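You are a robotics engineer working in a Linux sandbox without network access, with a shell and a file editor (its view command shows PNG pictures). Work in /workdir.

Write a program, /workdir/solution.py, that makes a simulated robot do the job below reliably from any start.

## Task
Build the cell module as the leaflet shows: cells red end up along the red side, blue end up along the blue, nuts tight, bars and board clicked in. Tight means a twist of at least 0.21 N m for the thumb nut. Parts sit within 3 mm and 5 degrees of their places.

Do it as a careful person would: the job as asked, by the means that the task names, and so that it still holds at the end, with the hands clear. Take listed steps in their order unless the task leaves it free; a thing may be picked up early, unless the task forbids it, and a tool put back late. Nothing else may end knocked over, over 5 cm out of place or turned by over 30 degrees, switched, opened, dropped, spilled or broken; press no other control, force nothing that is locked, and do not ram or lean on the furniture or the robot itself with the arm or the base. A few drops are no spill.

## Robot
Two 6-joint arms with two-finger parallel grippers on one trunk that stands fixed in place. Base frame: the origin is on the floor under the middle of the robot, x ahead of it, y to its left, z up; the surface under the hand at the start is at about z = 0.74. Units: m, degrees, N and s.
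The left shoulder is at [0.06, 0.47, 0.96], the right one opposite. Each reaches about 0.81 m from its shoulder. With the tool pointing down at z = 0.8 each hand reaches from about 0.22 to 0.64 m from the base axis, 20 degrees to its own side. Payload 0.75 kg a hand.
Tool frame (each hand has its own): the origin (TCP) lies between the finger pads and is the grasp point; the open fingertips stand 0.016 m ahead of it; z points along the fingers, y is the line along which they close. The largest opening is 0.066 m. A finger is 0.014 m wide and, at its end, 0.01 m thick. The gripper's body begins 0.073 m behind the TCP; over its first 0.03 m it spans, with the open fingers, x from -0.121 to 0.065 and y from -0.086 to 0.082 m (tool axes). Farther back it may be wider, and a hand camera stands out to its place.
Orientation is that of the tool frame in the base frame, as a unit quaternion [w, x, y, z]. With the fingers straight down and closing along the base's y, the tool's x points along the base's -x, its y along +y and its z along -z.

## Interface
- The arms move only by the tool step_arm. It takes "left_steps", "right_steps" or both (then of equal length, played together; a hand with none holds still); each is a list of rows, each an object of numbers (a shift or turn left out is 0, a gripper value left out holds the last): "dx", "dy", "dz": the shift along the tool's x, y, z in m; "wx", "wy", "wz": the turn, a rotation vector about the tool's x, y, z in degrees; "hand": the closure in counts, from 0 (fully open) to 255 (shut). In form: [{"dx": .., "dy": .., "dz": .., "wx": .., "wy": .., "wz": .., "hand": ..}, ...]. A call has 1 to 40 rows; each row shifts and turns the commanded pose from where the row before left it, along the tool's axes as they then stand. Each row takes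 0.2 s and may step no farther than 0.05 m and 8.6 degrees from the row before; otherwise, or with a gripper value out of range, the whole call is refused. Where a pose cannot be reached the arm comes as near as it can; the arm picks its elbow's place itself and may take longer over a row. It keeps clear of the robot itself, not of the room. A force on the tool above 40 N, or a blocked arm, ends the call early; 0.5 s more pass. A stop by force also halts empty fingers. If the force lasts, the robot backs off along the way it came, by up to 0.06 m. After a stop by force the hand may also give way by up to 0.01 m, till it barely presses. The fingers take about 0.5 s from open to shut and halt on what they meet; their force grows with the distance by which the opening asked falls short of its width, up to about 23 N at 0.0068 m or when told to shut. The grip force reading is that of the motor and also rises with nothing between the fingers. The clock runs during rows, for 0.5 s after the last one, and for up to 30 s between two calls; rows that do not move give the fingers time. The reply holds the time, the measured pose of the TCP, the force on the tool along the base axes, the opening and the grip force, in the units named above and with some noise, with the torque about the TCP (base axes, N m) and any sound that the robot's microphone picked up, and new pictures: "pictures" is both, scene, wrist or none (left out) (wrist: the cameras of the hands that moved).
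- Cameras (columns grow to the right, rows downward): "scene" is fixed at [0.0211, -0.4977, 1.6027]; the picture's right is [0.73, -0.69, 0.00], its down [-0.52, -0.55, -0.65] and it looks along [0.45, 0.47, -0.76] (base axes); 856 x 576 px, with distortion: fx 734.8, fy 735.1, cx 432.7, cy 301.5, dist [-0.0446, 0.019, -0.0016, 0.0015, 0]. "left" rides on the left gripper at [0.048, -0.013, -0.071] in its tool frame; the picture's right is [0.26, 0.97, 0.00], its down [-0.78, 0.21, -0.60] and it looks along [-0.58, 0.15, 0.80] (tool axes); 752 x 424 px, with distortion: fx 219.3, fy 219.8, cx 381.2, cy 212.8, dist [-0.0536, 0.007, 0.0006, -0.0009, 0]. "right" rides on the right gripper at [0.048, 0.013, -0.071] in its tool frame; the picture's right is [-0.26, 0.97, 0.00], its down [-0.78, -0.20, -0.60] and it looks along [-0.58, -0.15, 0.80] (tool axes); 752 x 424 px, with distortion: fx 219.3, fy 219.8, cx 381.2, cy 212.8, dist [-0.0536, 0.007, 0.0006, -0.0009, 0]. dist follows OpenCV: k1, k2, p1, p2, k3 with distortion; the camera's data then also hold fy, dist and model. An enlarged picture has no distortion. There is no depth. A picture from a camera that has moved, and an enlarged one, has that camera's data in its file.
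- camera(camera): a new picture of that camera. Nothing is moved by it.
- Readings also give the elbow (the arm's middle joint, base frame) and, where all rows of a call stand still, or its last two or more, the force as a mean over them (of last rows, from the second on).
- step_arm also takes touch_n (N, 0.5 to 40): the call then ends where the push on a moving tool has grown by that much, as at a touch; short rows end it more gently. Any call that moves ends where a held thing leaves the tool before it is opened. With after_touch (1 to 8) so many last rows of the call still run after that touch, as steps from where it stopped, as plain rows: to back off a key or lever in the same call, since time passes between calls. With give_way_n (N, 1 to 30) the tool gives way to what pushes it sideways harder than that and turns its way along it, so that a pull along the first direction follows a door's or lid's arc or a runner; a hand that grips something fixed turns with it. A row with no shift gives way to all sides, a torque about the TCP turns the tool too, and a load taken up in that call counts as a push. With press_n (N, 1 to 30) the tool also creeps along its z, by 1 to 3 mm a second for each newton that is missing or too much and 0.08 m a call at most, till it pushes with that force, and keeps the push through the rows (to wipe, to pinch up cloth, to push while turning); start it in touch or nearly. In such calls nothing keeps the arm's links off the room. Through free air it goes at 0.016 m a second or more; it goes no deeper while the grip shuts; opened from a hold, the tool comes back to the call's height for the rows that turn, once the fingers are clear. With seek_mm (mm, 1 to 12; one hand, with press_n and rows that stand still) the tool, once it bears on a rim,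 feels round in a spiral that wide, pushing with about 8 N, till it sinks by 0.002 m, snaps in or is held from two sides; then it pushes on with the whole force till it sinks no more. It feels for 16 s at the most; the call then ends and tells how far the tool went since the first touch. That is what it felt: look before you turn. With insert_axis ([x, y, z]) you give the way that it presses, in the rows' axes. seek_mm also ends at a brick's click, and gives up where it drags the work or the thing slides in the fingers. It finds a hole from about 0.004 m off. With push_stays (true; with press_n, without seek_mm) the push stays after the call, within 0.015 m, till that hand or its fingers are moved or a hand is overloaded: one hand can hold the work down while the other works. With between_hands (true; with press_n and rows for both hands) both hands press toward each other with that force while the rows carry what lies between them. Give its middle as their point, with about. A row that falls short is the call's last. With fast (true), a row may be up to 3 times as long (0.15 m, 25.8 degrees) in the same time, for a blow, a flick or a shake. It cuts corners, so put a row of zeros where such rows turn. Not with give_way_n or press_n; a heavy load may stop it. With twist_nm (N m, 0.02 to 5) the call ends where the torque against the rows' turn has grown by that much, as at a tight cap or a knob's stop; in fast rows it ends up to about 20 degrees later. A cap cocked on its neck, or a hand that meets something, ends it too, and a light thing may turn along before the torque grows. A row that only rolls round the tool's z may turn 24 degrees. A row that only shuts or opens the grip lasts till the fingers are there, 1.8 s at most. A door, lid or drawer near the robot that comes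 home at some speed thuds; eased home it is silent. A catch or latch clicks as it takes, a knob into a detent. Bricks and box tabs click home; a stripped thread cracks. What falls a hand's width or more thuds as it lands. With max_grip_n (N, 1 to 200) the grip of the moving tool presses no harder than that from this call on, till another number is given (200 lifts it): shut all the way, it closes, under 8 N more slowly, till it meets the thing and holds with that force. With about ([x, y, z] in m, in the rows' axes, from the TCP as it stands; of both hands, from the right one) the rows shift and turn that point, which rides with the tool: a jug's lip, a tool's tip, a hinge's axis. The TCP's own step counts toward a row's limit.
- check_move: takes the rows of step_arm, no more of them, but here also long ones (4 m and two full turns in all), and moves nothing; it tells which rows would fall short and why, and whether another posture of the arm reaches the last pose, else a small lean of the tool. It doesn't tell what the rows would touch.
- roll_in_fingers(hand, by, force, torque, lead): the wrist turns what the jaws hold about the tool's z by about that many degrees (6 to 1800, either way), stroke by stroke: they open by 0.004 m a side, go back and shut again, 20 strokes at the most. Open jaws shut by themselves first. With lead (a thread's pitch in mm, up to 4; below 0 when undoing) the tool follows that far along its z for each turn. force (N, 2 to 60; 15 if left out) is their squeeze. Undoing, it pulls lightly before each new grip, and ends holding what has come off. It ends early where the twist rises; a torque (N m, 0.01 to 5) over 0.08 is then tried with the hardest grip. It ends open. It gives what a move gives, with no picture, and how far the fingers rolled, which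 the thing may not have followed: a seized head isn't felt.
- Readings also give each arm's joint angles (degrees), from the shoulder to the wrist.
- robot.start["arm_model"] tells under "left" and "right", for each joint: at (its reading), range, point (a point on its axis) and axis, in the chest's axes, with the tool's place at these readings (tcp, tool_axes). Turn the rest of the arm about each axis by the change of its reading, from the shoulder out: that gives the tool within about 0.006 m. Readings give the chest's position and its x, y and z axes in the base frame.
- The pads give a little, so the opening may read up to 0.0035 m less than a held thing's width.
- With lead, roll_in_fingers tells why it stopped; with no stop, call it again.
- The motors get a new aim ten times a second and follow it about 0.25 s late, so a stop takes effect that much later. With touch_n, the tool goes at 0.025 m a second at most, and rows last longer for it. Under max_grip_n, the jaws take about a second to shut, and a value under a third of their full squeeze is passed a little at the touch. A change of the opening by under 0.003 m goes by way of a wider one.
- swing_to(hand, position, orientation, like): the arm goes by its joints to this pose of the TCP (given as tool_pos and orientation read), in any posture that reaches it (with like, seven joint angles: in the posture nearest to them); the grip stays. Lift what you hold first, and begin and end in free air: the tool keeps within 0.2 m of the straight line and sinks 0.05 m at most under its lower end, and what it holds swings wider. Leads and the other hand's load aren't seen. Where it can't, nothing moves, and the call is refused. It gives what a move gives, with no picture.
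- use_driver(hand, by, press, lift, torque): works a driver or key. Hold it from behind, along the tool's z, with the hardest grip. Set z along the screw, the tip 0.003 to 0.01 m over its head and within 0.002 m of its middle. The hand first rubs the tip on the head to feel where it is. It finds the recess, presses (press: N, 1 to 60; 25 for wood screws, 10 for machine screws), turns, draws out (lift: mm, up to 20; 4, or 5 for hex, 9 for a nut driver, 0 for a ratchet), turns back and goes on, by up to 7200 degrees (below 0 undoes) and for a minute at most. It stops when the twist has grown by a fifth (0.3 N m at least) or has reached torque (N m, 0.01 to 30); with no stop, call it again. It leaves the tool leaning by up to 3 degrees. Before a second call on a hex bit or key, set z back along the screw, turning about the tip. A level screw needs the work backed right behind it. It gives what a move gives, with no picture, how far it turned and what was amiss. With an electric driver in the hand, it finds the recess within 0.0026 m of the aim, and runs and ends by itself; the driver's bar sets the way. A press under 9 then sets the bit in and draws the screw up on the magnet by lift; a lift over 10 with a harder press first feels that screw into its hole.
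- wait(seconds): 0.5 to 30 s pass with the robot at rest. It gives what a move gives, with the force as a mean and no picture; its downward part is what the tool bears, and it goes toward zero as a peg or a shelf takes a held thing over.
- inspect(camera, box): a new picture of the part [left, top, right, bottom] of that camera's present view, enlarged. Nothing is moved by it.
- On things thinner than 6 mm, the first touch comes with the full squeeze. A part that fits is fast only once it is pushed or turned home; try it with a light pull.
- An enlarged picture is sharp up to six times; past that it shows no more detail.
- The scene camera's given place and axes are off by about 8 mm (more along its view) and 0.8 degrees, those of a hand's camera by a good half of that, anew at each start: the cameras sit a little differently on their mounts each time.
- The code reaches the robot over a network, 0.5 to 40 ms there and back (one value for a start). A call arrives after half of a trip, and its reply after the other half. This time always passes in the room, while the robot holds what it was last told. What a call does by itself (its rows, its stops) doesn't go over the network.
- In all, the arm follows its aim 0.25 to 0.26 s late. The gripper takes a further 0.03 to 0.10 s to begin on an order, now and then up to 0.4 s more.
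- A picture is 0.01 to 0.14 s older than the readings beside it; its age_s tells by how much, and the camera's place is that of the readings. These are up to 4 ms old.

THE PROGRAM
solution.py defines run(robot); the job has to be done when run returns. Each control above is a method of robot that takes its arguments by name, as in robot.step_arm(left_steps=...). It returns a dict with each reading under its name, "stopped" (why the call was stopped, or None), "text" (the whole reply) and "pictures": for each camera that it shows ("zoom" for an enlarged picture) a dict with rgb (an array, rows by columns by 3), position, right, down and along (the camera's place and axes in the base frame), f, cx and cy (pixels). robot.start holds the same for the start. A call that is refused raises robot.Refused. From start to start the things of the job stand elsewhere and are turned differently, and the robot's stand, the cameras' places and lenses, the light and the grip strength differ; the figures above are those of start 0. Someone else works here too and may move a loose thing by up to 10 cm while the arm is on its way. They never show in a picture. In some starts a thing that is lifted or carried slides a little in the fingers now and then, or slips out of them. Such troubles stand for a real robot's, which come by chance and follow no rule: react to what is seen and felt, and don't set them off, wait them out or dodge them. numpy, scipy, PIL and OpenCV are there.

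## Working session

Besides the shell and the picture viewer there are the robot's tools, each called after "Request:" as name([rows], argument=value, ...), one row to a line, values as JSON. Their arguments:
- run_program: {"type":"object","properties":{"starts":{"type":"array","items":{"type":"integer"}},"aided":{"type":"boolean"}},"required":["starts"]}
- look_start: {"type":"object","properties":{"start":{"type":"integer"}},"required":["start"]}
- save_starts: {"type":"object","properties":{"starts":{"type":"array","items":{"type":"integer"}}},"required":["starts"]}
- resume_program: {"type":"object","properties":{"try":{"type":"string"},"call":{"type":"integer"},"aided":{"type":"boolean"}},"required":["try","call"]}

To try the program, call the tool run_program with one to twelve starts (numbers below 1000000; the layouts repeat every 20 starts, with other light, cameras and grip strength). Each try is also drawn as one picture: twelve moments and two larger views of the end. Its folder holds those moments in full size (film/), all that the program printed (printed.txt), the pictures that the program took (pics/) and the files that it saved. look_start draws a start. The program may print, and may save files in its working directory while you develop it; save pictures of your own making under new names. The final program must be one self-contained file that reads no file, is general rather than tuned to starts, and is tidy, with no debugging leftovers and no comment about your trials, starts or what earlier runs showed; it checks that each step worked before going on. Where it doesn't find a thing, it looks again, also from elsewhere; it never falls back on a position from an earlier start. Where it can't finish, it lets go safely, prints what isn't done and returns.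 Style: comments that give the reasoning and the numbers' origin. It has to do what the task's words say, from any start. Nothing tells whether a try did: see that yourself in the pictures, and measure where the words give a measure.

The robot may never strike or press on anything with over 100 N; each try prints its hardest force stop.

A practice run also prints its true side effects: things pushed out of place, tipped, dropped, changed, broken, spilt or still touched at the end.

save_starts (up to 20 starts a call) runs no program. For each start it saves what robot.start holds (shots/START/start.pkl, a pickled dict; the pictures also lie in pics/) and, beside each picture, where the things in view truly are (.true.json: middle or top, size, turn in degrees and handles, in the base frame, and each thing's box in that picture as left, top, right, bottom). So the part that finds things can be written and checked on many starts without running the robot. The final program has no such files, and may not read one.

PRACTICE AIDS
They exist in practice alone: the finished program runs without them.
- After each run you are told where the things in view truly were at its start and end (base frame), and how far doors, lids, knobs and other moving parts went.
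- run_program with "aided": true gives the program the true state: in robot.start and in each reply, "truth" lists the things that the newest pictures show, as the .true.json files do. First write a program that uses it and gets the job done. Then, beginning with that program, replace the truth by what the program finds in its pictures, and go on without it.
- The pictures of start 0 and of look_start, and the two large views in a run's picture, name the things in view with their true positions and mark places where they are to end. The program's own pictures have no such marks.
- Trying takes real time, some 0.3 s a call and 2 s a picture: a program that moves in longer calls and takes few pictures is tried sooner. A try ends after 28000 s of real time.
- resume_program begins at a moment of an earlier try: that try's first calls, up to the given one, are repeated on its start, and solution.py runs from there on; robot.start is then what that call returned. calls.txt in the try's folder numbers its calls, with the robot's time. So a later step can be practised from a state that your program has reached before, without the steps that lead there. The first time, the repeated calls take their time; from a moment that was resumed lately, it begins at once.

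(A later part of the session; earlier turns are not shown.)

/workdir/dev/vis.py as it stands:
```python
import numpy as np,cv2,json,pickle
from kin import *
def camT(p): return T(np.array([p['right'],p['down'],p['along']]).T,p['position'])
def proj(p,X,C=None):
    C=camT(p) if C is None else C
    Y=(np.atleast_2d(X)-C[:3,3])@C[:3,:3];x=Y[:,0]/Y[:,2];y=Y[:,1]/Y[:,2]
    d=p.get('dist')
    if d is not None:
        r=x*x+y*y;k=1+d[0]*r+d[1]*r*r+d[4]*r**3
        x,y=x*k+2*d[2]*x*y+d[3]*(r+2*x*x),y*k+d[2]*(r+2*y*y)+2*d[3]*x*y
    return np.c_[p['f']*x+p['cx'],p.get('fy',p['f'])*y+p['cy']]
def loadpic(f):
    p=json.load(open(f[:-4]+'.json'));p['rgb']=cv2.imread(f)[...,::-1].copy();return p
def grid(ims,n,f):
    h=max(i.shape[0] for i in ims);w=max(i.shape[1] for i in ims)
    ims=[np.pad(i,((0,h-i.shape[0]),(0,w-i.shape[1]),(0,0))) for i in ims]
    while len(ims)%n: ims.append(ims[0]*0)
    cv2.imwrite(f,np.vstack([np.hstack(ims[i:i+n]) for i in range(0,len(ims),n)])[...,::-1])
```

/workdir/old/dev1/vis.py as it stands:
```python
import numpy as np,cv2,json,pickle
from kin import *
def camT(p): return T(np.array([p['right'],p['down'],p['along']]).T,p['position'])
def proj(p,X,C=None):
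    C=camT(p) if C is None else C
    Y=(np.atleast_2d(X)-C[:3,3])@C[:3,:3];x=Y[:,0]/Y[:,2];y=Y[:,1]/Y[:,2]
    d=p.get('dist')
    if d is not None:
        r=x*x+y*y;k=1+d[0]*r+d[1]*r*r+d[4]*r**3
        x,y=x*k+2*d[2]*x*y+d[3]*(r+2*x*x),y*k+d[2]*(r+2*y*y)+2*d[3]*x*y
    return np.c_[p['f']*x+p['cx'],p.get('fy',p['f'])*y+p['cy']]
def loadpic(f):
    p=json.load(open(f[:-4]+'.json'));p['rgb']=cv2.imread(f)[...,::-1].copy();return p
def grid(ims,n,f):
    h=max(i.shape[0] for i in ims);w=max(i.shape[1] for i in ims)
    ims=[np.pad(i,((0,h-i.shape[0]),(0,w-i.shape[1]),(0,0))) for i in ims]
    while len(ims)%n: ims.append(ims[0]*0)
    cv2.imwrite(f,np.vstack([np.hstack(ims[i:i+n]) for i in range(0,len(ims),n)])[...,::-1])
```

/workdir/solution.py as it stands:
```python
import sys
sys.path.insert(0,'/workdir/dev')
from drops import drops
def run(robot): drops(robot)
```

```bash
cd /workdir; sed -n 361,720p src/p9_job.py
```

```text
            self.lose(part)
            seat.part = None
            raise Trouble(f"the {seat.kind} didn't stay in its seat")

    def lose(self, part):
        self.clues.append(part.middle)
        self.world.tumbled.add(part.kind)
        self.world.remove(part)

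    def press(self, seat):
        """Press a part home with fingers that hold nothing; a hand that grips it easily tears the catch open."""
        part = seat.part
        station = Station(CLICKING[seat.kind], part.pose, self.world.solids(but=[part]), seating=True)
        cost, arm, grasp = choose(self.arms, [station])
        if cost == np.inf:
            raise Trouble(f"no hand can press on the {seat.kind}")
        way = inv(part.pose) @ station.best(arm, grasp)[1]
        arm.travel(part.pose @ way, 0.04, hand=WIDEST)
        self.look(arm)
        self.check_module(arm)
        arm.descend(part.pose @ way, 0.008, 0.04, pace=0.006, hand=grasp.width)
        height = arm.sink(part.pose @ way, seat.force)
        arm.descend(arm.tool.pose, 0.035, 0, pace=0.006)
        self.note("pressed", seat.kind, arm.side, grasp.tilt, grasp.width, height, self.snaps())

    # ------------------------------------------------------------ the nuts

    def loosen_module(self, pivot, slide, spin):
        lever = carry(self.holder.pose[:3, 3] - pivot)
        self.world.loosen(self.holder, lever @ spread(slide, slide, 0, 0, 0, spin) @ lever.T)

    def draw_near(self, seat):
        """A nut needs an upright hand. Where neither reaches so far, pull the module nearer by that stud."""
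        def pinch():
            return apply(self.holder.pose, (seat.local[0, 3], 0, 0.095))

        arm = min(self.arms, key=lambda arm: norm((pinch() - arm.chain.foot()[:3, 3])[:2]))
        away = (pinch() - arm.chain.foot()[:3, 3]) * (1, 1, 0)
        # An upright hand reaches 0.59 m at the studs' height, and works well up to 0.02 m short of that.
        if norm(away) < 0.578:
            return
        for tilt in np.arange(8, 41, 4) * DEG:
            way = hand_pose((0, 0, 0), np.arctan2(away[1], away[0]), tilt) @ shift(*-PINCH)
            if arm.strain(shift(*pinch()) @ way) < 1:
                break
        arm.travel(shift(*pinch()) @ way, 0.06, hand=0.045)
        self.look(arm)
        arm.descend(shift(*pinch()) @ way, 0, 0.06, pace=0.008)
        arm.grip(0)
        before = apply(arm.tool.pose, PINCH)
        arm.glide(shift(*-(norm(away) - 0.565) * unit(away)) @ arm.tool.pose, pace=0.003, free=False)
        arm.relax()
        # The module's drag pulls the soft arm aside, so it counts where the hand got to.
        moved = (apply(arm.tool.pose, PINCH) - before) * (1, 1, 0)
        self.holder.correct(np.r_[moved, 0, 0, 0])
        self.loosen_module(pinch(), 5 * MM, 0.3 * DEG * norm(moved) / MM)
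        self.note("drawn", arm.opening, moved)
        arm.grip(0.045)
        arm.descend(arm.tool.pose, 0.09, 0)
        self.look(arm)

    def slack(self, nut):
        """How far a nut still stands over the top."""
        return nut.local[2, 3] - DECK * MM

    def screw(self, seat, leave=None):
        """Turn a nut down till it leaves no more than so much slack or, without that, till it is tight."""
        self.draw_near(seat)
        nut, grasp = seat.part, grasps("nut")[0]
        cost, arm, _ = choose(self.arms, [Station("nut", nut.pose, [], seating=True)], grasp)
        if cost == np.inf:
            raise Trouble("no hand can stand upright over a nut")

        def over(spot, wrist):
            # 3 mm higher than on the table, so that the fingertips clear the bars' frames.
            tool = shift(*spot[:2], nut.pose[2, 3] + 3 * MM) @ grasp.local
            return tool @ pose(rz(wrist - arm.solve(tool)[5]))

        # The camera tells the nut's height best with the top in the same picture.
        inward = self.holder.pose @ seat.local @ pose(rz(np.pi * (seat.local[0, 3] > 0))) @ grasp.local
        inward, opening = np.clip(arm.solve(inward)[5], -STROKE / 2, STROKE / 2), grasp.width + 0.012
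        arm.travel(over(nut.middle, inward), 0.04, hand=opening)
        self.look(arm)
        self.check_module(arm)
        arm.descend(over(nut.middle, inward), 0.012, 0.04, pace=0.008)
        anchor = None
        for _ in range(16):
            self.look(arm)
            self.note("slack", self.slack(nut) / MM, self.holder.pose[:3, 3], yaw_of(self.holder.pose) / DEG)
            if leave is not None and self.slack(nut) < leave:
                return
            arm.roll(-STROKE / 2 - arm.chain.q[5], 22 * DEG)
            # The place of the first grip is surer than the camera, unless the module has crept since.
            spot = nut.middle
            if anchor is not None:
                spot += np.clip((arm.chain.tool_at(anchor) @ arm.tool.local)[:3, 3] - spot, -1.2 * MM, 1.2 * MM)
            base = over(spot, -STROKE / 2)
            arm.descend(base, 0, arm.height_over(base), pace=0.004)
            arm.grip(0)
            anchor = arm.chain.q if anchor is None else anchor
            self.note("grip", arm.opening, gap(arm.tool.pose, base))
            if not arm.grips(grasp.width):
                arm.grip(opening)
                raise Trouble("the nut wasn't between the fingers")
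            begin = arm.chain.q[5]
            tight = self.stroke(arm, base, near=self.slack(nut) < 2 * MM and leave is None)
            nut.correct(np.r_[0, 0, -LEAD * MM * (arm.chain.q[5] - begin) / (2 * np.pi), 0, 0, 0])
            self.world.loosen(nut, spread(0, 0, 0.5 * MM, 0, 0, 0))
            self.loosen_module(nut.pose[:3, 3], MM, (4 if tight else 1) * DEG)
            arm.relax()
            arm.grip(opening)
            arm.descend(arm.tool.pose, 0.013, 0, pace=0.006)
            arm.roll(inward - arm.chain.q[5], 22 * DEG)
            if tight:
                self.look(arm)
                self.note("done", self.slack(nut) / MM, self.holder.pose[:3, 3], yaw_of(self.holder.pose) / DEG)
                # The camera tells the slack to about a millimetre.
                if self.slack(nut) < 2 * MM:
                    return
                raise Trouble("a nut jammed on its way down")
        raise Trouble("a nut wouldn't run down")

    def stroke(self, arm, base, near):
        """Turn the gripped nut by one stroke. While it runs free, that goes in one sweep, under a light
        push that starts the thread; after that in short steps, reading the twist. Returns whether it is tight."""
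        if not near:
            arm.push(base, 3)
            if not arm.roll(STROKE, 15 * DEG, 0.15):
                return False
        height, firm = arm.height_over(base), 0
        while arm.chain.q[5] < STROKE / 2:
            arm.roll((8 if arm.twist() < 0.18 else 3) * DEG, 4.1 * DEG)
            self.note("  ", arm.chain.q[5] / DEG, arm.twist())
            firm += arm.twist() > FIRM
            # Pads that slip on the nut also let the hand sink, and it must stay over the bars' frames.
            sunk = height - arm.height_over(base) > 2.5 * MM
            if arm.twist() > TIGHT or firm > 20 or sunk:
                self.note("firm", firm, height, arm.height_over(base))
                return arm.twist() > TIGHT or firm > 2
        return False

    # ------------------------------------------------------------ routes

    def target(self, seat):
        solids = self.world.solids(but=[arm.held for arm in self.arms])
        return Station(seat.kind, self.holder.pose @ seat.local, solids, seat.depth + 0.012, seating=True)

    def spots(self, part, rest):
        """Stations in the middle of the table at which a part can be left with room all round it."""
        others, points = self.world.solids(but=[part]), apply(rest, part.shape.points)
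        outline = np.array([(x, y, 0.01) for x, y in itertools.product(*np.linspace(points.min(0), points.max(0), 4).T[:2])])
        places = np.array(list(itertools.product(np.arange(0.34, 0.57, 0.03), np.arange(-0.45, 0.46, 0.03), [TABLE])))
        upright = part.kind in ROUND and abs(rest[2, 2]) > 0.9
        for yaw in [0] if upright else np.arange(0, 360 if part.kind == "top" else 180, 30) * DEG:
            covered = (places[:, None] + outline @ rz(yaw).T).reshape(-1, 3)
            room = np.min([solid.distance(covered) for solid in others]
                          + [norm((covered - spot)[:, :2], axis=1) for spot in self.shunned], 0)
            for place in places[room.reshape(len(places), -1).min(1) > 0.03]:
                yield Station(part.kind, pose(rz(yaw), place) @ rest, others)

    def by_way_of_table(self, part, seat, target, arms, before=(), only=None):
        """Cost, arm, grasp and first spot of the best way to the seat with a stop on the table, or else
        with two, for these arms and the stations that they serve first."""
        # The board can't stand by itself.
        spots = list(self.spots(part, seat.rest)) if part.kind != "board" else []
        for station, arm, grasp in itertools.product(before, arms, grasps(part.kind)):
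            station.best(arm, grasp)
        best = best_stop(arms, before, spots, target, only)
        for last in sorted(spots, key=lambda spot: least(self.arms, [spot, target]))[:12:4]:
            onward = choose(self.arms, [last, target])[0] + DETOUR
            if best[0] == np.inf and onward < np.inf:
                cost, *way = best_stop(arms, before, spots, last, only)
                best = (cost + onward, *way)
        return best

    def takings(self, taker, target):
        """The grasps with which a hand may take a part over, with the cost from there on, best first."""
        ideal, listed = choose(self.arms, [target])[0], []
        for grasp in grasps(target.kind):
            if (target.where @ grasp.local)[2, 2] < -0.8:
                by_table = np.inf if target.kind == "board" else ideal + DETOUR + 1
                listed.append((grasp.cost + min(target.best(taker, grasp)[0], by_table), grasp))
        return [entry for entry in sorted(listed, key=first) if entry[0] < np.inf]

    def relays(self, giver, giving, target):
        """Those takings that can follow a grasp; failing them, grasps from which the giver can take it back."""
        yield from ((cost, grasp) for cost, grasp in self.takings(giver.other, target) if passes(giving, grasp))
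        backs = self.takings(giver, target)
        for grasp in sorted(grasps(target.kind), key=lambda grasp: grasp.cost):
            if passes(giving, grasp):
                yield from itertools.islice(((cost + grasp.cost + 2 * DETOUR, grasp) for cost, back in backs
                                             if passes(grasp, back)), 1)

    def by_way_of_hands(self, source, target, giver):
        """Cost, arm and grasp of the best way to take up a part that the other hand has to take over."""
        best, rest = (np.inf, None, None), choose(self.arms, [target])[0] + 2 * DETOUR
        for bound, _, grasp in sorted(choices([giver], [source], None), key=first):
            cost = grasp.cost + source.best(giver, grasp)[0] if bound + rest < best[0] else np.inf
            if cost + rest < best[0]:
                onward = next(self.relays(giver, grasp, target), [np.inf])[0]
                best = min(best, (cost + onward + 2 * DETOUR, giver, grasp), key=first)
        return best

    def fetch(self, seat):
        """Take up the loose part that is the easiest to bring to this seat."""
        if seat.kind == "nut":
            self.draw_near(seat)
        target = self.target(seat)
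        sources = {part: Station(part.kind, part.pose, self.world.solids(but=[part]), picking=True)
                   for part in self.loose(seat.kind)}
        parts = sorted(sources, key=lambda part: least(self.arms, [sources[part]]))
        upness = {part: part.pose[:3, 2] @ target.where[:3, 2] for part in parts}
        nearest = sorted(parts, key=lambda part: least(self.arms, [sources[part], target]))
        routes = [choose(self.arms, [sources[part], target]) + (part,) for part in nearest[:3]]
        for n, part in enumerate([part for part in parts if upness[part] > 0.3][:3]):
            if min(map(first, routes)) > choose(self.arms, [target])[0] + DETOUR + 2 + 10 * n:
                routes.append(self.by_way_of_table(part, seat, target, self.arms, [sources[part]])[:3] + (part,))
        for part in [part for part in parts if upness[part] < 0.98][:3]:
            routes += [self.by_way_of_hands(sources[part], target, arm) + (part,) for arm in self.arms]
        cost, arm, grasp, part = min(routes, key=first, default=(np.inf, None, None, None))
        if not parts:
            raise Trouble(f"no {seat.kind} is to be seen")
        if cost == np.inf:
            return self.shove(parts[0])
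        self.note("fetch", seat.kind, arm.side, grasp.tilt, "cost", cost, part.middle)
        self.take(arm, part, sources[part], grasp)

    def deliver(self, arm, seat):
        """Bring the held part one leg nearer to its seat."""
        target, detour = self.target(seat), (np.inf,)
        cost = choose([arm], [target], arm.grasp)[0]
        if cost > choose(self.arms, [target])[0] + DETOUR and (target.where @ arm.grasp.local)[2, 2] < -0.5:
            detour = self.by_way_of_table(arm.held, seat, target, [arm], only=arm.grasp)
        self.note("deliver", arm.side, arm.grasp.tilt, cost, detour[0])
        if detour[0] < cost:
            return self.set_down(arm, detour[3])
        if cost < np.inf:
            return self.insert(arm, seat, target)
        # A part that hangs badly, or that the other hand has just failed to take, is taken up afresh.
        if arm.slid() or arm.fumbled:
            return self.lay_aside(arm)
        for _, grasp in self.relays(arm, arm.grasp, target):
            cost, offer, way = meeting(arm, grasp)
            if cost < np.inf:
                return self.hand_over(arm, grasp, offer, way)
        raise Trouble(f"there is no way to bring the {seat.kind} to its seat")

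    # ------------------------------------------------------------ the whole of it

    def recover(self):
        """After a trouble: forget what has fallen from a hand, and lift the hands clear."""
        for arm in self.arms:
            if arm.held:
                arm.grip(0)
                if arm.empty():
                    self.lose(arm.held)
                    arm.held = None
            arm.rise()

    def persist(self, action, *arguments, tries=5):
        """Do something, and after a trouble recover and do it again."""
        for attempt in range(tries):
            try:
                if attempt:
                    self.recover()
                return action(*arguments)
            except (Trouble, self.robot.Refused) as trouble:
                self.note("TROUBLE", trouble)
                last = trouble
                for arm in self.arms:
                    arm.mishaps.append(arm.tool.pose)
        raise Trouble(str(last))

    def advance(self, seat):
        holding = [arm for arm in self.arms if arm.held]
        if holding:
            return self.deliver(holding[0], seat)
        self.missing = min(self.missing, self.lacking())
        if self.lacking() > self.missing or not self.loose(seat.kind):
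            self.search()
        self.fetch(seat)

    def fill(self, seat):
        """A part takes five legs at the most; the others are for one that slips on the way."""
        for arm in self.arms:
            arm.mishaps.clear()
        for _ in range(20):
            if seat.part:
                return
            self.mark()
            self.persist(self.advance, seat)
        raise Trouble(f"the {seat.kind} didn't get to its seat")

    def mark(self):
        pass

    def click_in(self, seat):
        """Each of these parts has to have snapped once more than it has popped. While the count is
        short, they are pressed, the latest first and most often."""
        self.fill(seat)
        filled = self.filled(CLICKING)
        for suspect in ([seat] * 2 + filled[::-1]) * 3:
            if self.snaps() < len(filled):
                self.mark()
                self.persist(self.press, suspect)
        if self.snaps() < len(filled):
            raise Trouble(f"the {seat.kind} wouldn't stay clicked in")

    def fasten(self, one, other):
        """One nut alone would tip the top up at the far stud, so the first is left a turn short till the
        second is tight. Tightening either adds to the load on both; the last pass proves it."""
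        for seat, leave in ((one, 1.3 * MM), (other, None), (one, None), (other, None)):
            self.fill(seat)
            self.mark()
            self.persist(self.screw, seat, leave)

    def build(self):
        self.persist(self.survey)
        while self.to_do:
            seats = self.steps[self.to_do[0]]
            if seats[0].kind == "nut":
                self.fasten(*seats)
            for seat in seats:
                (self.click_in if seat.kind in CLICKING else self.fill)(seat)
            self.to_do.pop(0)

    def put_away(self):
        """Leave on the table whatever a hand still holds, and take both hands out of the way."""
        self.recover()
        for arm in self.arms:
            if arm.held:
                self.lay_aside(arm)
        for arm in self.arms:
            arm.park()


def run(robot):
    job = Job(robot)
    for stage in (job.build, functools.partial(job.persist, job.put_away)):
        try:
            stage()
        except Trouble as trouble:
            print(f"Stopped: {trouble}.")
    print("Not done: " + "; ".join(job.to_do) + "." if job.to_do else "The module is built.")
```

```bash
cd /workdir; cat dev/harness.py dev/drops.py dev/build.py dev/ed.py dev/snap.py dev/oo.py dev/o.py dev/t13.py dev/core.py; cat dev/D dev/L dev/W dev/S
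```

```text
"""dev-only: logging robot, overlays, checkpoints"""
import sys,time,pickle,os,traceback,re
sys.path.insert(0,'/workdir/dev')
os.environ['OMP_NUM_THREADS']=os.environ['OPENBLAS_NUM_THREADS']='1'
import core
from core import *
LOG=None
def fmt(x):
    if isinstance(x,np.ndarray) and x.shape==(6,): return '[%.1f %.1f %.1f|%.1f %.1f %.1f]'%tuple(x*[1e3,1e3,1e3,57.3,57.3,57.3])
    if isinstance(x,np.ndarray) and x.shape==(3,): return '(%.1f %.1f %.1f)'%tuple(x*1e3)
    if isinstance(x,float): return '%.4g'%x
    if isinstance(x,str) and 'clock' in x: return short(x)
    return str(x)
def short(t): return ' / '.join(l for l in t.split('\n') if l.strip() and not re.match(r'(left_|right_|chest|clock|(left|right) joints allow)',l))[:400]
def log(*a): print(*map(fmt,a),file=LOG,flush=True)
class Spy:
    def __init__(s,r,n=0): s.r=r;s.start=r.start;s.Refused=r.Refused;s.n=n;s.clock=0
    def __getattr__(s,name):
        f=getattr(s.r,name)
        def g(**k):
            s.n+=1;r=f(**k);s.clock=r.get('clock',s.clock)
            if name=='inspect' and 'heard' in r['text']: log('  !#%d'%s.n,'inspect',re.findall('heard.*',r['text']))
            if name not in('inspect',):
                side=k.get('hand') or ('left' if 'left_steps' in k else 'right')
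                o={a:b for a,b in k.items() if not a.endswith('_steps') and a not in('position','orientation','like','insert_axis','hand')}
                t=short(r['text'])
                print('  #%d t=%.0f'%(s.n,s.clock),name,side[0],len(k.get(side+'_steps',[])),o or '',r[side+'_tool_pos'],'F',r[side+'_ft_force'],'w',r[side+'_grip_width'],t,file=CALLS,flush=True)
                if 'heard' in t or r['stopped']: log('  !#%d'%s.n,t)
            return r
        return g
M=[];R=[]
def marks(o):
    if not len(o.points) or not hasattr(o,'weights'): return np.zeros((0,3))
    m=o.misses()[0];return np.c_[o.view.project(apply(o.solid.pose,o.points)),np.where(o.weights>0,np.where(abs(m)<1.5,0,1),2)]
def report(self,view,part,o,ag,shown,me):
    new=getattr(part,'score',0)
    if part is not None: part.score=0
    if not new or ag>.7: M.append(marks(o))
    if part is not None and (new and ag>.7 or not new and (ag<.7 or me<.5 or part.parent is not None and not isinstance(part.parent,Part))): R.append('%s%s=%.2f/%.2f/%.1f'%('+'*bool(new),part.kind,ag,me,shown))
Map.report=report
Map.report_slide=lambda p,b,o,r:log("   SLIDE#%d"%SPY[0].n,p.kind,b[0,3]*1e3,"%.2f->%.2f"%(o.agreement(),r.agreement()),len(o.points),len(r.points))
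Map.report_ranked=lambda r:r and log("   ranked#%d"%SPY[0].n,*['%.2f:w%d'%g[:2]+fmt(g[2][:3,3]) for g in sorted(r,key=first,reverse=True)[:4]])
Map.report_bare=lambda s,*a:log("   bare",*a)
_study=Map.study;SPY=[None]
def show(view):
    im=view.rgb.copy();im[view.free==0]=im[view.free==0]//4*3+(20,0,0)
    for m in M:
        for x,y,c in m: cv2.circle(im,(int(x*16),int(y*16)),11,[(0,255,0),(255,255,0),(255,0,255)][int(c)],-1,cv2.LINE_AA,4)
    cv2.putText(im,str(SPY[0].n),(5,20),0,.7,(0,255,255),2)
    cv2.imwrite('o%04d.jpg'%SPY[0].n,im[...,::-1],[1,88])
def study(self,view,*a,**k):
    before=self.parts();r=_study(self,view,*a,**k);show(view)
    gone=[p.kind for p in before if p not in self.parts()]
    if R or gone: log('   look#%d'%SPY[0].n,len(r),*R,('GONE',gone) if gone else '')
    M.clear();R.clear();return r
def jshow(self,view): show(view);log('   look#%d'%SPY[0].n,*R);M.clear();R.clear()
Job.show=jshow
_view_of=Limb.view_of;JOB=[None]
def view_of(self,picture):
    if JOB[0]: dump((JOB[0],self.side,picture),'s%04d.pkl'%SPY[0].n)
    return _view_of(self,picture)
Limb.view_of=view_of
Map.study=study
Job.note=lambda self,*a:log('%d t=%.0f'%(SPY[0].n,SPY[0].clock),*a)
def step_note(self,goal):
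    m=getattr(JOB[0],'misfit',None)
    if m: print('      goal %.1f'%(goal*1e3),fmt(m()),file=CALLS,flush=True)
Arm.step_note=step_note
class P(pickle.Pickler):
    def persistent_id(s,o):
        if isinstance(o,Spy): return 'robot'
        if isinstance(o,Shape): return ('shape',[k for k in SHAPES if SHAPES[k] is o][0])
        if isinstance(o,Grasp): return ('grasp',o.kind,grasps(o.kind).index(o))
class U(pickle.Unpickler):
    def persistent_load(s,i): return SPY[0] if i=='robot' else SHAPES[i[1]] if i[0]=='shape' else grasps(i[1])[i[2]]
def dump(o,f):
    job=JOB[0];job.misfit=None;t=job.world.templates;job.world.templates={}
    for a in job.arms: a.reply={k:v for k,v in a.reply.items() if k!='pictures'}
    P(open(f,'wb')).dump(o);job.world.templates=t
def checkpoint(job): dump(job,'ck%04d.pkl'%SPY[0].n);log('CHECKPOINT',SPY[0].n)
Job.mark=lambda self:checkpoint(self)
def whole(robot,resume=None):
    job=begin(robot,resume)
    if resume: Job.survey=lambda self:None
    for stage in (job.build,functools.partial(job.persist,job.put_away)):
        try: stage()
        except Trouble as t: log('STOPPED',t);print('Stopped',t)
        except Exception: log(traceback.format_exc());print('CRASH')
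    log('END',job.to_do,job.snaps(),'cpu %.0f'%time.process_time());print('left',job.to_do)
def begin(robot,resume=None):
    global LOG,CALLS
    LOG=open('log.txt','w');CALLS=open('spy.txt','w');SPY[0]=Spy(robot)
    if resume:
        SPY[0].n=int(re.search(r'ck(\d+)',resume).group(1));JOB[0]=U(open('/workdir/runs/'+resume,'rb')).load()
    else: JOB[0]=Job(SPY[0])
    return JOB[0]
_load=U.load
def load(s):
    o=_load(s);job=o[0] if isinstance(o,tuple) else o
    job.world.__dict__.setdefault('tumbled',set());return o
U.load=load
"""dev-only: drop parts on purpose to exercise the recovery"""
from harness import *
import harness
NAMES={'cell':'round cell','strip':'cooling strip','top':'white top holder','nut':'thumb nut','red bar':'red collector bar','blue bar':'blue collector bar','board':'green monitor board'}
def drops(robot,resume=None,cells=3,screw=None,kinds=NAMES,again=False):
    start=int(re.search(r'start(\d+)',os.getcwd()).group(1));rng=np.random.default_rng(start)
    inject=[None];said=[None]
    class R:
        start=robot.start;Refused=robot.Refused
        def __getattr__(s,name):
            def g(**k):
                if name=='step_arm' and inject[0]:
                    rows=[dict(r) for r in k[inject[0][0]]];rows[max(len(rows)-3,0)]['hand']=inject[0][1]
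                    k[inject[0][0]]=rows+[{},{},{'hand':255},{},{},{}];inject[0]=None
                r=getattr(robot,name)(**k)
                if name=='inspect' and r.get('truth') and JOB[0]:
                    T=r['truth']['things'] if isinstance(r['truth'],dict) else r['truth']
                    t=['%s%s t%s y%s'%(x['name'].split()[-1],x['centre'],x['tilt'],x['yaw']) for x in T for kind in JOB[0].world.tumbled
                       if x['name']==NAMES.get(kind) and (kind!='cell' or 5<x['tilt']<175)]
                    if t and t!=said[0]: log('   TRUTH',*t);said[0]=t
                return r
            return g
    job=begin(R(),resume)
    seats=[s for st in job.steps.values() for s in st];C=[s for s in seats if s.kind=='cell']
    due=[s for s in seats if s.kind!='cell' and s.kind in kinds]+[C[i] for i in rng.choice(8,cells,replace=False)]
    if resume and not again: due=[]
    now=[None];_take=Job.take
    def take(self,arm,part,*a):
        _take(self,arm,part,*a)
        if now[0] in due:
            due.remove(now[0]);h=rng.choice([.002,.08,.11,.14,.15]);log('DROP',part.kind,h,part.middle)
            inject[0]=(arm.side+'_steps',counts(arm.grasp.width+.005));arm.descend(arm.tool.pose,h,0,pace=.02)
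    Job.take=take
    _fill=Job.fill
    def fill(self,seat): now[0]=seat;_fill(self,seat)
    Job.fill=fill
    if screw is None: screw=start%4==0
    try:
        if not resume: job.persist(job.survey)
        for seat in seats:
            if seat.part: continue
            try:
                (job.click_in if seat.kind in CLICKING else job.fill)(seat);log('SEATED',seat.kind)
                if screw and seat is job.steps['nuts'][1] and job.steps['nuts'][0].part: job.fasten(*job.steps['nuts'])
            except Trouble as t:
                log('SKIP',seat.kind,t);print('skip',seat.kind);job.persist(job.put_away)
                if seat.kind=='top': break
                if seat.kind!='cell' and seat.kind!='nut': job.world.tumbled.discard(seat.kind)
        job.persist(job.put_away)
    except Exception: log(traceback.format_exc());print('CRASH')
    log('END',job.snaps(),'cpu %.0f'%time.process_time())
"""concatenate src/p*.py without the dev hooks -> /workdir/final.py (copy to solution.py to use)"""
import glob,re,sys
text=''.join(open(f).read() for f in sorted(glob.glob('/workdir/src/p*.py')))
hooks='note|show|mark|report|report_bare|step_note'
text=re.sub(r'\n    def (%s)\(self.*\):\n        pass\n'%hooks,'',text)
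text=re.sub(r'(?m)^ +(self|self\.world|arm)\.(%s)\(.*\)\n'%hooks,'',text)
text=re.sub(r'(?m)^ +self\.misfit = .*\n','',text)
text=re.sub(r'(?m)^ +part\.score = .*\n','',text)
text=re.sub(r'(?m)^.*# dev\n','',text)
compile(text,'final','exec')
open('/workdir/final.py','w').write(text)
print(len(text.split('\n')),'lines; long:',[i+1 for i,l in enumerate(text.split('\n')) if len(l)>120])
print([l for l in text.split('\n') if re.search(r'\.(%s)\(|def (%s)\('%(hooks,hooks),l)])
def sub(f,a,b,n=1):
    f=f if '/' in f or f.endswith('.py') else __import__('glob').glob(f'/workdir/src/{f}*.py')[0]
    s=open(f).read();assert s.count(a)==n,(f,a,s.count(a));open(f,'w').write(s.replace(a,b))
def cut(f,a,b,new):
    f=f if '/' in f or f.endswith('.py') else __import__('glob').glob(f'/workdir/src/{f}*.py')[0]
    s=open(f).read();assert s.count(a)==1,(f,a,s.count(a));i=s.index(a);j=s.index(b,i+1) if b else len(s);open(f,'w').write(s[:i]+new+s[j:])
from harness import *
import harness
class Dummy: n=0;clock=0
SPY[0]=Dummy();harness.LOG=sys.stdout
def snap(run,start,n):
    job,side,pic=U(open(f'/workdir/runs/{run}_start{start}/s{n:04d}.pkl','rb')).load();SPY[0].n=n
    return job,[a for a in job.arms if a.side==side][0],pic
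"""oo.py run start:n start:n ... -> v/a.png"""
import sys,cv2,numpy as np,glob
from vis import grid
ims=[]
for a in sys.argv[2:]:
    st,n=a.split(':');d=f'/workdir/runs/{sys.argv[1]}_start{st}';have=np.array([int(f[-8:-4]) for f in glob.glob(d+'/o*.jpg')])
    ims.append(cv2.imread(f'{d}/o{have[np.abs(have-int(n)).argmin()]:04d}.jpg')[...,::-1])
grid(ims,2,'/workdir/v/a.png')
import sys,cv2,numpy as np,glob,os
from vis import grid
d=glob.glob(f'/workdir/runs/{sys.argv[1]}_start{sys.argv[2]}')[0]
have=np.array([int(f[-8:-4]) for f in glob.glob(d+'/o*.jpg')])
ims=[cv2.imread(f'{d}/o{have[np.abs(have-int(n)).argmin()]:04d}.jpg')[...,::-1] for n in sys.argv[3:]]
grid(ims,2,'/workdir/v/a.png')
"""replay the survey of each start with the current code; report the calibration's size"""
from snap import *
import glob,io
os.chdir('/tmp');harness.show=lambda v:None
S=[]
_s=Map.surprise
def sur(self,*a): r=_s(self,*a);S.append(r);return r
Map.surprise=sur
for d in sorted(glob.glob('/workdir/runs/02[12]_start*'))[int(sys.argv[1])::2]:
    run,start=d.split('/')[-1].split('_start');fs=sorted(glob.glob(d+'/s00*.pkl'))[:10];job=None;S.clear();harness.LOG=io.StringIO()
    for k,f in enumerate(fs):
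        old,oarm,pic=snap(run,start,int(f[-8:-4]))
        job=job or old;arm=[a for a in job.arms if a.side==oarm.side][0]
        for a,b in zip(job.arms,old.arms): a.follow(pose_in(oarm.reply,a.side));a.opening=b.opening
        v=arm.view_of(pic)
        if k%5 in(0,3): arm.find_mount(v)
        job.world.study(v)
    last=snap(run,start,int(sorted(glob.glob(d+'/s0*.pkl'))[-1][-8:-4]))[0]
    f=lambda j:' '.join('%.1f'%np.abs(a.chain.errors/np.sqrt(np.diag(Chain.DOUBT))).max() for a in j.arms)
    print(run,start,'new',f(job),'old',f(old),'last',f(last),'lack',job.lacking(),[k for k in SHAPES if job.world.lacks(k)],'surprise',np.sort(S)[-4:].round(),flush=True)
import glob
for _f in sorted(glob.glob(__import__('os').environ.get('SRC','/workdir/src')+'/p*.py')): exec(compile(open(_f).read(),_f,'exec'))
np.set_printoptions(precision=4,suppress=True,linewidth=200)
#!/usr/bin/env python
import sys,glob,re,collections
for d in sorted(glob.glob('/workdir/runs/%s_start*'%sys.argv[1])):
    print('==',d[-12:]);cur=None;n='0'
    for l in open(d+'/log.txt'):
        m=re.match(r'(\d+) t=',l)
        if m: n=m.group(1)
        if l.startswith('DROP'): cur=dict(h=' '.join(l.split('(')[0].split()[1:]),n=n,t=collections.Counter(),truth='',ev='')
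        elif cur:
            if 'TRUTH' in l and not cur['truth']: cur['truth']=re.sub(r'\w+\[| y\S+|,','',l.strip()[6:])[:56]
            if 'TROUBLE' in l and 'slipped' not in l and 'left the tool' not in l: cur['t'][' '.join(l.split('TROUBLE')[1].split()[-5:])]+=1
            for w,c in((' fetch ','f'),(' took ','k'),(' shove ','S'),(' searched ','?'),(' slid ','~'),(' deliver ','d')):
                if w in l: cur['ev']+=c
            if l.startswith(('SEATED','SKIP','Trace')):
                if len(sys.argv)>2 or l[:4]!='SEAT' or cur['t'] or int(n)-int(cur['n'])>90: print(' ',l.split()[0],cur['h'],'#%s-%s'%(cur['n'],n),cur['truth'],cur['ev'][:24],dict(cur['t']) or '')
                cur=None
        elif l.startswith('SKIP'): print('  (no drop)',n,l.strip())
#!/bin/bash
cat /workdir/runs/$1_start$2/log.txt | grep -v CHECKP | awk '{ if ($3 ~ /^-?[0-9]/ && NF==4) printf "%s:%.2f ", $3,$4; else print }' | cut -c1-${3:-1200}
#!/bin/bash
# W RUN START FROM TO [width]
awk -v a=$3 -v b=$4 '{ if ($2 ~ /^t=/) n=$1; else if (match($1,/#[0-9]+/)) n=substr($1,RSTART+1)+0; if (n>=a && n<=b && $1!="CHECKPOINT") print }' /workdir/runs/$1_start$2/log.txt | cut -c1-${5:-170}
#!/bin/bash
# summary of a run: troubles, sounds, end
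for d in /workdir/runs/$1_start*; do echo "== $(basename $d)"; grep -E "TROUBLE|STOPPED|END|Error|searched|pop|crack|thud|drawn" $d/log.txt | cut -c1-${2:-150} | head -${3:-14}; done
```

```bash
cd /workdir; python dev/build.py && cp final.py solution.py && head -c 300 solution.py
```

```text
2372 lines; long: [1453, 1510, 2187]
[]
import collections
import functools
import itertools
import re

import cv2
import numpy as np
from scipy.spatial.transform import Rotation

cv2.setNumThreads(1)
MM = 1e-3
DEG = np.pi / 180
TABLE = 0.74
EYE = np.eye(3)
UP = EYE[2]
inv = np.linalg.inv
norm = np.linalg.norm


# ------------------------
```

Request:
run_program(starts=[120,127])

```text
start 120: the program ran to its end; ended at 1416 s after 927 calls; force stops 1, the hardest at 40 N; side effects: none; picture: runs/025_start120/film.png
truly, at the start (base frame, m): black cell holder middle [0.356, -0.038, 0.788], turned 84.0 degrees; round cell middle [0.339, 0.288, 0.775], turned 59.0 degrees; round cell middle [0.457, 0.302, 0.78], turned -76.0 degrees; round cell middle [0.469, 0.253, 0.78], turned -76.0 degrees; round cell middle [0.324, 0.088, 0.775], turned -92.0 degrees; round cell middle [0.498, 0.364, 0.78], turned -76.0 degrees; round cell middle [0.51, 0.315, 0.78], turned -76.0 degrees; round cell middle [0.522, 0.267, 0.78], turned -76.0 degrees; round cell middle [0.513, -0.029, 0.775], turned 141.0 degrees; cooling strip middle [0.527, 0.107, 0.762], turned 43.0 degrees; white top holder middle [0.372, -0.243, 0.756], turned -62.0 degrees; thumb nut middle [0.463, -0.114, 0.749], turned 174.0 degrees; red collector bar middle [0.49, -0.405, 0.755], turned 101.0 degrees; thumb nut middle [0.536, -0.279, 0.749], turned -122.0 degrees; blue collector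 bar middle [0.593, -0.28, 0.755], turned -79.0 degrees; green monitor board middle [0.502, -0.183, 0.764], turned -88.0 degrees
truly, at the end (base frame, m): black cell holder middle [0.357, -0.042, 0.788], turned 83.0 degrees; round cell middle [0.385, -0.007, 0.781], turned 10.0 degrees; round cell middle [0.383, -0.032, 0.781], turned -125.0 degrees; round cell middle [0.379, -0.058, 0.781], turned -105.0 degrees; round cell middle [0.376, -0.084, 0.781], turned -15.0 degrees; round cell middle [0.332, -0.052, 0.781], turned 119.0 degrees; round cell middle [0.335, -0.026, 0.781], turned 134.0 degrees; round cell middle [0.328, -0.077, 0.781], turned 9.0 degrees; round cell middle [0.339, 0.0, 0.781], turned 141.0 degrees; cooling strip middle [0.357, -0.042, 0.768], turned -97.0 degrees; white top holder middle [0.357, -0.042, 0.824], turned 82.0 degrees; thumb nut middle [0.366, 0.028, 0.83], turned -38.0 degrees; red collector bar middle [0.384, -0.045, 0.837], turned 83.0 degrees; thumb nut middle [0.348, -0.111, 0.83], turned -61.0 degrees; blue collector bar middle [0.329, -0.038, 0.836], turned -97.0 degrees; green monitor board middle [0.356, -0.042, 0.848], turned -98.0 degrees
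The module is built.

start 127: the program ran to its end; ended at 1602 s after 1109 calls; force stops 0; side effects: none; picture: runs/025_start127/film.png
truly, at the start (base frame, m): black cell holder middle [0.379, -0.086, 0.788], turned 138.0 degrees; round cell middle [0.336, 0.242, 0.775], turned 161.0 degrees; round cell middle [0.357, 0.154, 0.78], turned -76.0 degrees; round cell middle [0.369, 0.105, 0.78], turned -76.0 degrees; round cell middle [0.381, 0.057, 0.78], turned -76.0 degrees; round cell middle [0.399, 0.216, 0.78], turned -76.0 degrees; round cell middle [0.411, 0.167, 0.78], turned -76.0 degrees; round cell middle [0.423, 0.119, 0.78], turned -76.0 degrees; round cell middle [0.572, 0.001, 0.775], turned 30.0 degrees; cooling strip middle [0.559, -0.125, 0.762], turned -36.0 degrees; white top holder middle [0.345, -0.488, 0.756], turned 132.0 degrees; thumb nut middle [0.579, -0.302, 0.749], turned -42.0 degrees; red collector bar middle [0.352, -0.247, 0.755], turned 73.0 degrees; thumb nut middle [0.405, -0.353, 0.749], turned 177.0 degrees; blue collector bar middle [0.455, -0.293, 0.755], turned -103.0 degrees; green monitor board middle [0.521, -0.28, 0.764], turned -91.0 degrees
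truly, at the end (base frame, m): black cell holder middle [0.38, -0.086, 0.788], turned 141.0 degrees; round cell middle [0.395, -0.13, 0.781], turned -153.0 degrees; round cell middle [0.355, -0.097, 0.781], turned 174.0 degrees; round cell middle [0.406, -0.076, 0.781], turned -83.0 degrees; round cell middle [0.426, -0.093, 0.781], turned 124.0 degrees; round cell middle [0.365, -0.044, 0.781], turned 133.0 degrees; round cell middle [0.375, -0.113, 0.781], turned 22.0 degrees; round cell middle [0.386, -0.06, 0.781], turned -81.0 degrees; round cell middle [0.335, -0.08, 0.781], turned 62.0 degrees; cooling strip middle [0.381, -0.086, 0.768], turned -39.0 degrees; white top holder middle [0.38, -0.087, 0.824], turned 141.0 degrees; thumb nut middle [0.326, -0.042, 0.83], turned -80.0 degrees; red collector bar middle [0.398, -0.066, 0.837], turned 141.0 degrees; thumb nut middle [0.434, -0.131, 0.831], turned -26.0 degrees; blue collector bar middle [0.363, -0.108, 0.837], turned -39.0 degrees; green monitor board middle [0.38, -0.087, 0.848], turned -39.0 degrees
The module is built.
```

```bash
cd /workdir; dev/D 024 all | grep -v == | awk '{k=$2; if(k=="red"||k=="blue")k="bar"; c[k" "$1]++} END{for(i in c)print i,c[i]}' | sort; dev/D 024 | cut -c1-220
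```

```text
bar SEATED 20
bar SKIP 4
board SEATED 6
board SKIP 6
cell SEATED 32
drop) (no 8
nut SEATED 23
strip SEATED 9
strip SKIP 3
top SEATED 12
== 024_start100
  SKIP strip 0.08 #36-398 0.492 0.138 0.752] t90 ?f?fkffkddfkddfkddfkddfk {'where it had been seen': 2, "strip wasn't between the fingers": 1, 'should in the other hand': 10}
  (no drop) 671 SKIP cell the cell wasn't between the fingers
  (no drop) 722 SKIP cell the cell wasn't between the fingers
  (no drop) 773 SKIP cell the cell wasn't between the fingers
  (no drop) 824 SKIP cell the cell wasn't between the fingers
  SEATED top 0.002 #834-928 0.139 0.169 0.056] t90 0.376 -0.247 0.756] t0 ?fkd?fkd 
  SKIP red bar 0.15 #1501-2197 0.139 0.169 0.056] t90 0.49 -0.407 0.755] t0 ?fkddfkdd~~d~fkd~dfkd~d~ {"red bar wouldn't go in": 4, 'is now the measured one': 1}
  SKIP blue bar 0.11 #2265-2559 0.139 0.169 0.056] t90 0.593 -0.281 0.755] t0 ?fkd 
  SKIP board 0.11 #2569-2672 0.139 0.169 0.056] t90 0.507 -0.183 0.764] t15 ?ffkdkdddd {'where it had been seen': 1, "board wasn't between the fingers": 1, 'to put the board down': 4}
== 024_start101
  SKIP strip 0.14 #37-176 0.574 -0.137 0.752] t90 ?S?fffkddfkddfkd~dddd {'where it had been seen': 2, 'should in the other hand': 3, 'was to be put down': 4}
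  (no drop) 754 SKIP cell the cell didn't get to its seat
  (no drop) 1056 SKIP cell the cell didn't get to its seat
  SEATED blue bar 0.14 #1271-1377 0.513 0.319 0.751] t90 0.318 -0.112 0.752] t90 0.53 -0.2 ?fkdfk?fkdkdfkd 
  SKIP board 0.15 #1387-1691 0.513 0.319 0.751] t90 0.318 -0.112 0.752] t90 0.517 -0. ?fS?f?fS?ffkdkd {'where it had been seen': 4}
== 024_start102
  SKIP blue bar 0.15 #874-919 0.534 -0.402 0.747] t90 ?fkfkfkfk {"bar wasn't between the fingers": 4}
  SKIP board 0.15 #929-1126 0.565 -0.16 0.768] t20 ?S?fkd 
== 024_start103
  SKIP strip 0.002 #36-86 0.548 0.111 0.752] t90 ?fkfkfkfk {"strip wasn't between the fingers": 4}
  SEATED nut 0.002 #590-641 0.437 -0.128 0.838] t0 0.648 -0.325 0.749] t0 ?f?fkd {'where it had been seen': 1}
  SKIP board 0.11 #735-1031 0.596 -0.209 0.746] t100 ?S?fS?S?S?S?S?S?S?S?S?S? {'the fingers beside the board': 1}
== 024_start104
  SEATED cell 0.002 #298-393  ?fkdkd 
  SEATED cell 0.14 #404-504  ?fkdkdfkdfkd 
== 024_start105
  SEATED cell 0.14 #145-213 0.595 0.233 0.751] t90 ?fkdffkd {'where it had been seen': 1}
  SKIP board 0.002 #803-1452 0.606 -0.216 0.764] t0 ?fkfkd~ddddd {"board wasn't between the fingers": 1, "the board wouldn't go in": 5}
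== 024_start106
== 024_start107
  (no drop) 634 SKIP cell the cell wasn't between the fingers
== 024_start108
  SEATED strip 0.002 #36-80 0.553 0.207 0.762] t0 ?ffkd {'where it had been seen': 1}
  SEATED nut 0.002 #661-791 0.489 -0.18 0.755] t90 0.34 -0.059 0.838] t0 ?fkdkddfkdfkdfkd {'should in the other hand': 1}
== 024_start109
  SKIP board 0.08 #707-1429 0.605 -0.036 0.743] t90 ?S?S?S?S?fkdkddddd {"the board wouldn't go in": 5}
== 024_start110
  SEATED strip 0.14 #37-129 0.469 0.003 0.762] t0 ?fkdfk~dfkd 
  (no drop) 669 SKIP nut the nut lies where no hand can touch it
  SKIP blue bar 0.15 #720-1041 0.626 -0.127 0.747] t90 ?S?S?S?S?S?S?S?S?S?S?S?S {'where it had been seen': 2}
== 024_start111
```

```bash
cd /workdir; python dev/oo.py 024 100:43 100:66 103:43 103:50 101:44 101:70; dev/W 024 103 36 60 200
```

```text
36 t=111 took strip [0.5 -0.6 0.1|0.0 0.2 -0.0] 0.0241
   look#38 1 strip=0.90/0.76/0.7 
DROP strip 0.002 (548.8 72.1 782.2)
39 t=115 TROUBLE the strip slipped out of the left hand
   TRUTH strip[0.548, 0.111, 0.752] t90 y-4.0
   ranked#43 1.81:w1(556.6 140.9 751.0) 1.69:w1(551.7 79.0 751.0) 1.48:w1(533.9 143.0 751.0) 1.27:w1(512.7 144.8 751.0)
   look#43 6 +strip=1.00/0.81/1.0 
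43 t=121 searched []
43 t=121 fetch strip left 16 cost 14.55 (554.6 118.9 751.0)
   look#48 1 strip=0.65/0.76/1.0 
52 t=138 took strip [9.5 6.4 11.9|-1.1 1.6 0.2] 0.0266
  !#53 stops so far: 1, the hardest at 40 N / stopped in row 1 (left hand): the force on the tool passed its limit at 40 N (the readings are from after the stop); the commanded pose is now the measure
53 t=139 TROUBLE the strip wasn't between the fingers
54 t=142 fetch strip left -8 cost 16.96 (555.5 118.6 750.8)
   TRUTH strip[0.552, 0.117, 0.752] t90 y-3.0
```

View /workdir/v/a.png

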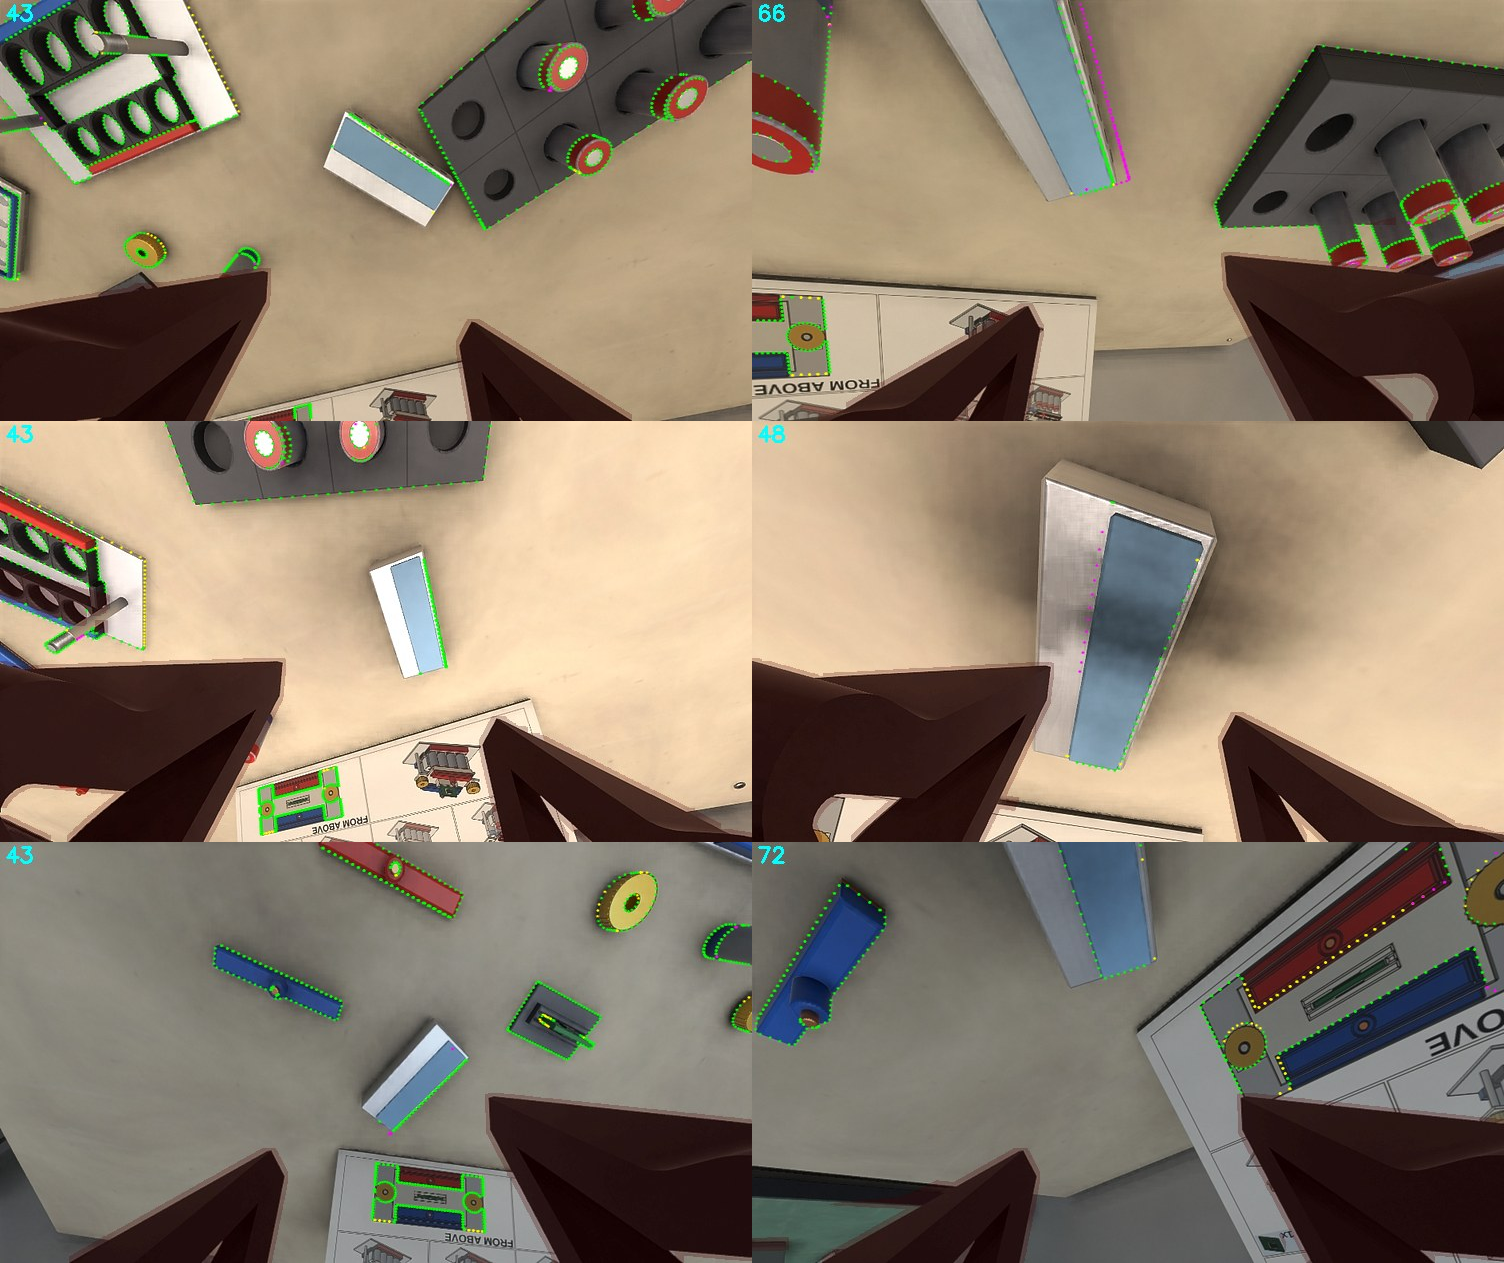

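```bash
cd /workdir; dev/W 024 101 72 176 200 | grep -v TRUTH | head -70
```

```text
   look#72 3 leaflet=0.61/0.89/0.7 
77 t=271 took strip [-0.1 -0.8 0.7|0.1 0.4 -0.1] 0.0434
   look#79 2 strip=0.94/0.70/0.9 
79 t=272 deliver right 40 inf inf
   look#82 strip=0.65/0.52/0.7
84 t=290 held part not found
   look#84 strip=0.51/0.35/0.6 strip=0.53/0.38/0.6 strip=0.55/0.37/0.6
86 t=292 held part not found
   look#86 strip=0.49/0.39/0.6 strip=0.43/0.56/0.6 strip=0.48/0.63/0.6
89 t=301 TROUBLE the strip didn't hang as it should in the other hand
90 t=302 deliver right 40 inf inf
   look#93 2 leaflet=0.22/0.64/0.2 strip=0.71/0.63/0.9 
   bare 1 19
102 t=326 fetch strip right -8 cost 17.18 (562.2 -159.7 751.4)
   look#106 4 leaflet=0.12/0.35/0.8 
   look#108 2 leaflet=0.32/0.34/0.2 
111 t=350 took strip [0.2 1.1 1.4|-0.0 -0.0 0.0] 0.0433
   look#113 2 strip=0.75/0.61/0.7 
113 t=351 deliver right -8 inf inf
116 t=358 held part not found
   look#116 strip=0.95/0.27/0.6 strip=0.95/0.27/0.6 strip=0.95/0.28/0.6
118 t=365 held part not found
   look#118 strip=0.86/0.32/0.7 strip=0.57/0.75/0.7 strip=0.57/0.76/0.7
120 t=368 held part not found
   look#120 strip=0.87/0.31/0.8 strip=0.59/0.79/0.8 strip=0.57/0.78/0.8
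123 t=378 TROUBLE the strip didn't hang as it should in the other hand
124 t=378 deliver right -8 inf inf
   look#127 1 strip=0.87/0.71/0.7 
   bare 1 38
136 t=398 fetch strip right 0 cost 14.47 (552.0 -472.3 751.1)
145 t=411 took strip [-0.3 0.2 -0.2|-0.2 -0.1 0.0] 0.0435
   look#147 1 strip=0.96/0.73/0.7 
147 t=412 deliver right 0 inf inf
150 t=422 held part not found
   look#150 strip=0.96/0.26/0.7 strip=0.96/0.26/0.7 strip=0.91/0.27/0.7
   look#152 strip=0.85/1.00/0.7
154 t=432 slid [-14.5 -0.0 2.7|0.1 1.6 0.5]
   look#154 strip=0.83/0.34/0.7 strip=0.63/0.96/0.7
157 t=442 TROUBLE the strip didn't hang as it should in the other hand
158 t=442 deliver right 0 inf inf
   look#161 1 strip=0.80/0.55/0.6 
   bare 0.404 198
161 t=452 TROUBLE something lay where the strip was to be put down
163 t=456 deliver right 0 inf inf
   look#166 2 strip=0.82/0.49/0.6 
   bare 0.4449 227
166 t=462 TROUBLE something lay where the strip was to be put down
168 t=466 deliver right 0 inf inf
   look#171 4 strip=0.98/0.39/0.6 
   bare 0.5041 246
171 t=476 TROUBLE something lay where the strip was to be put down
173 t=479 deliver right 0 inf inf
   look#176 2 strip=0.84/0.48/0.6 
   bare 0.4449 227
176 t=488 TROUBLE something lay where the strip was to be put down
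SKIP strip something lay where the strip was to be put down
```

```bash
cd /workdir; python dev/oo.py 024 101:84 101:86 101:118 101:120 101:154 101:161 101:171 101:116
```

```text
(no output)
```

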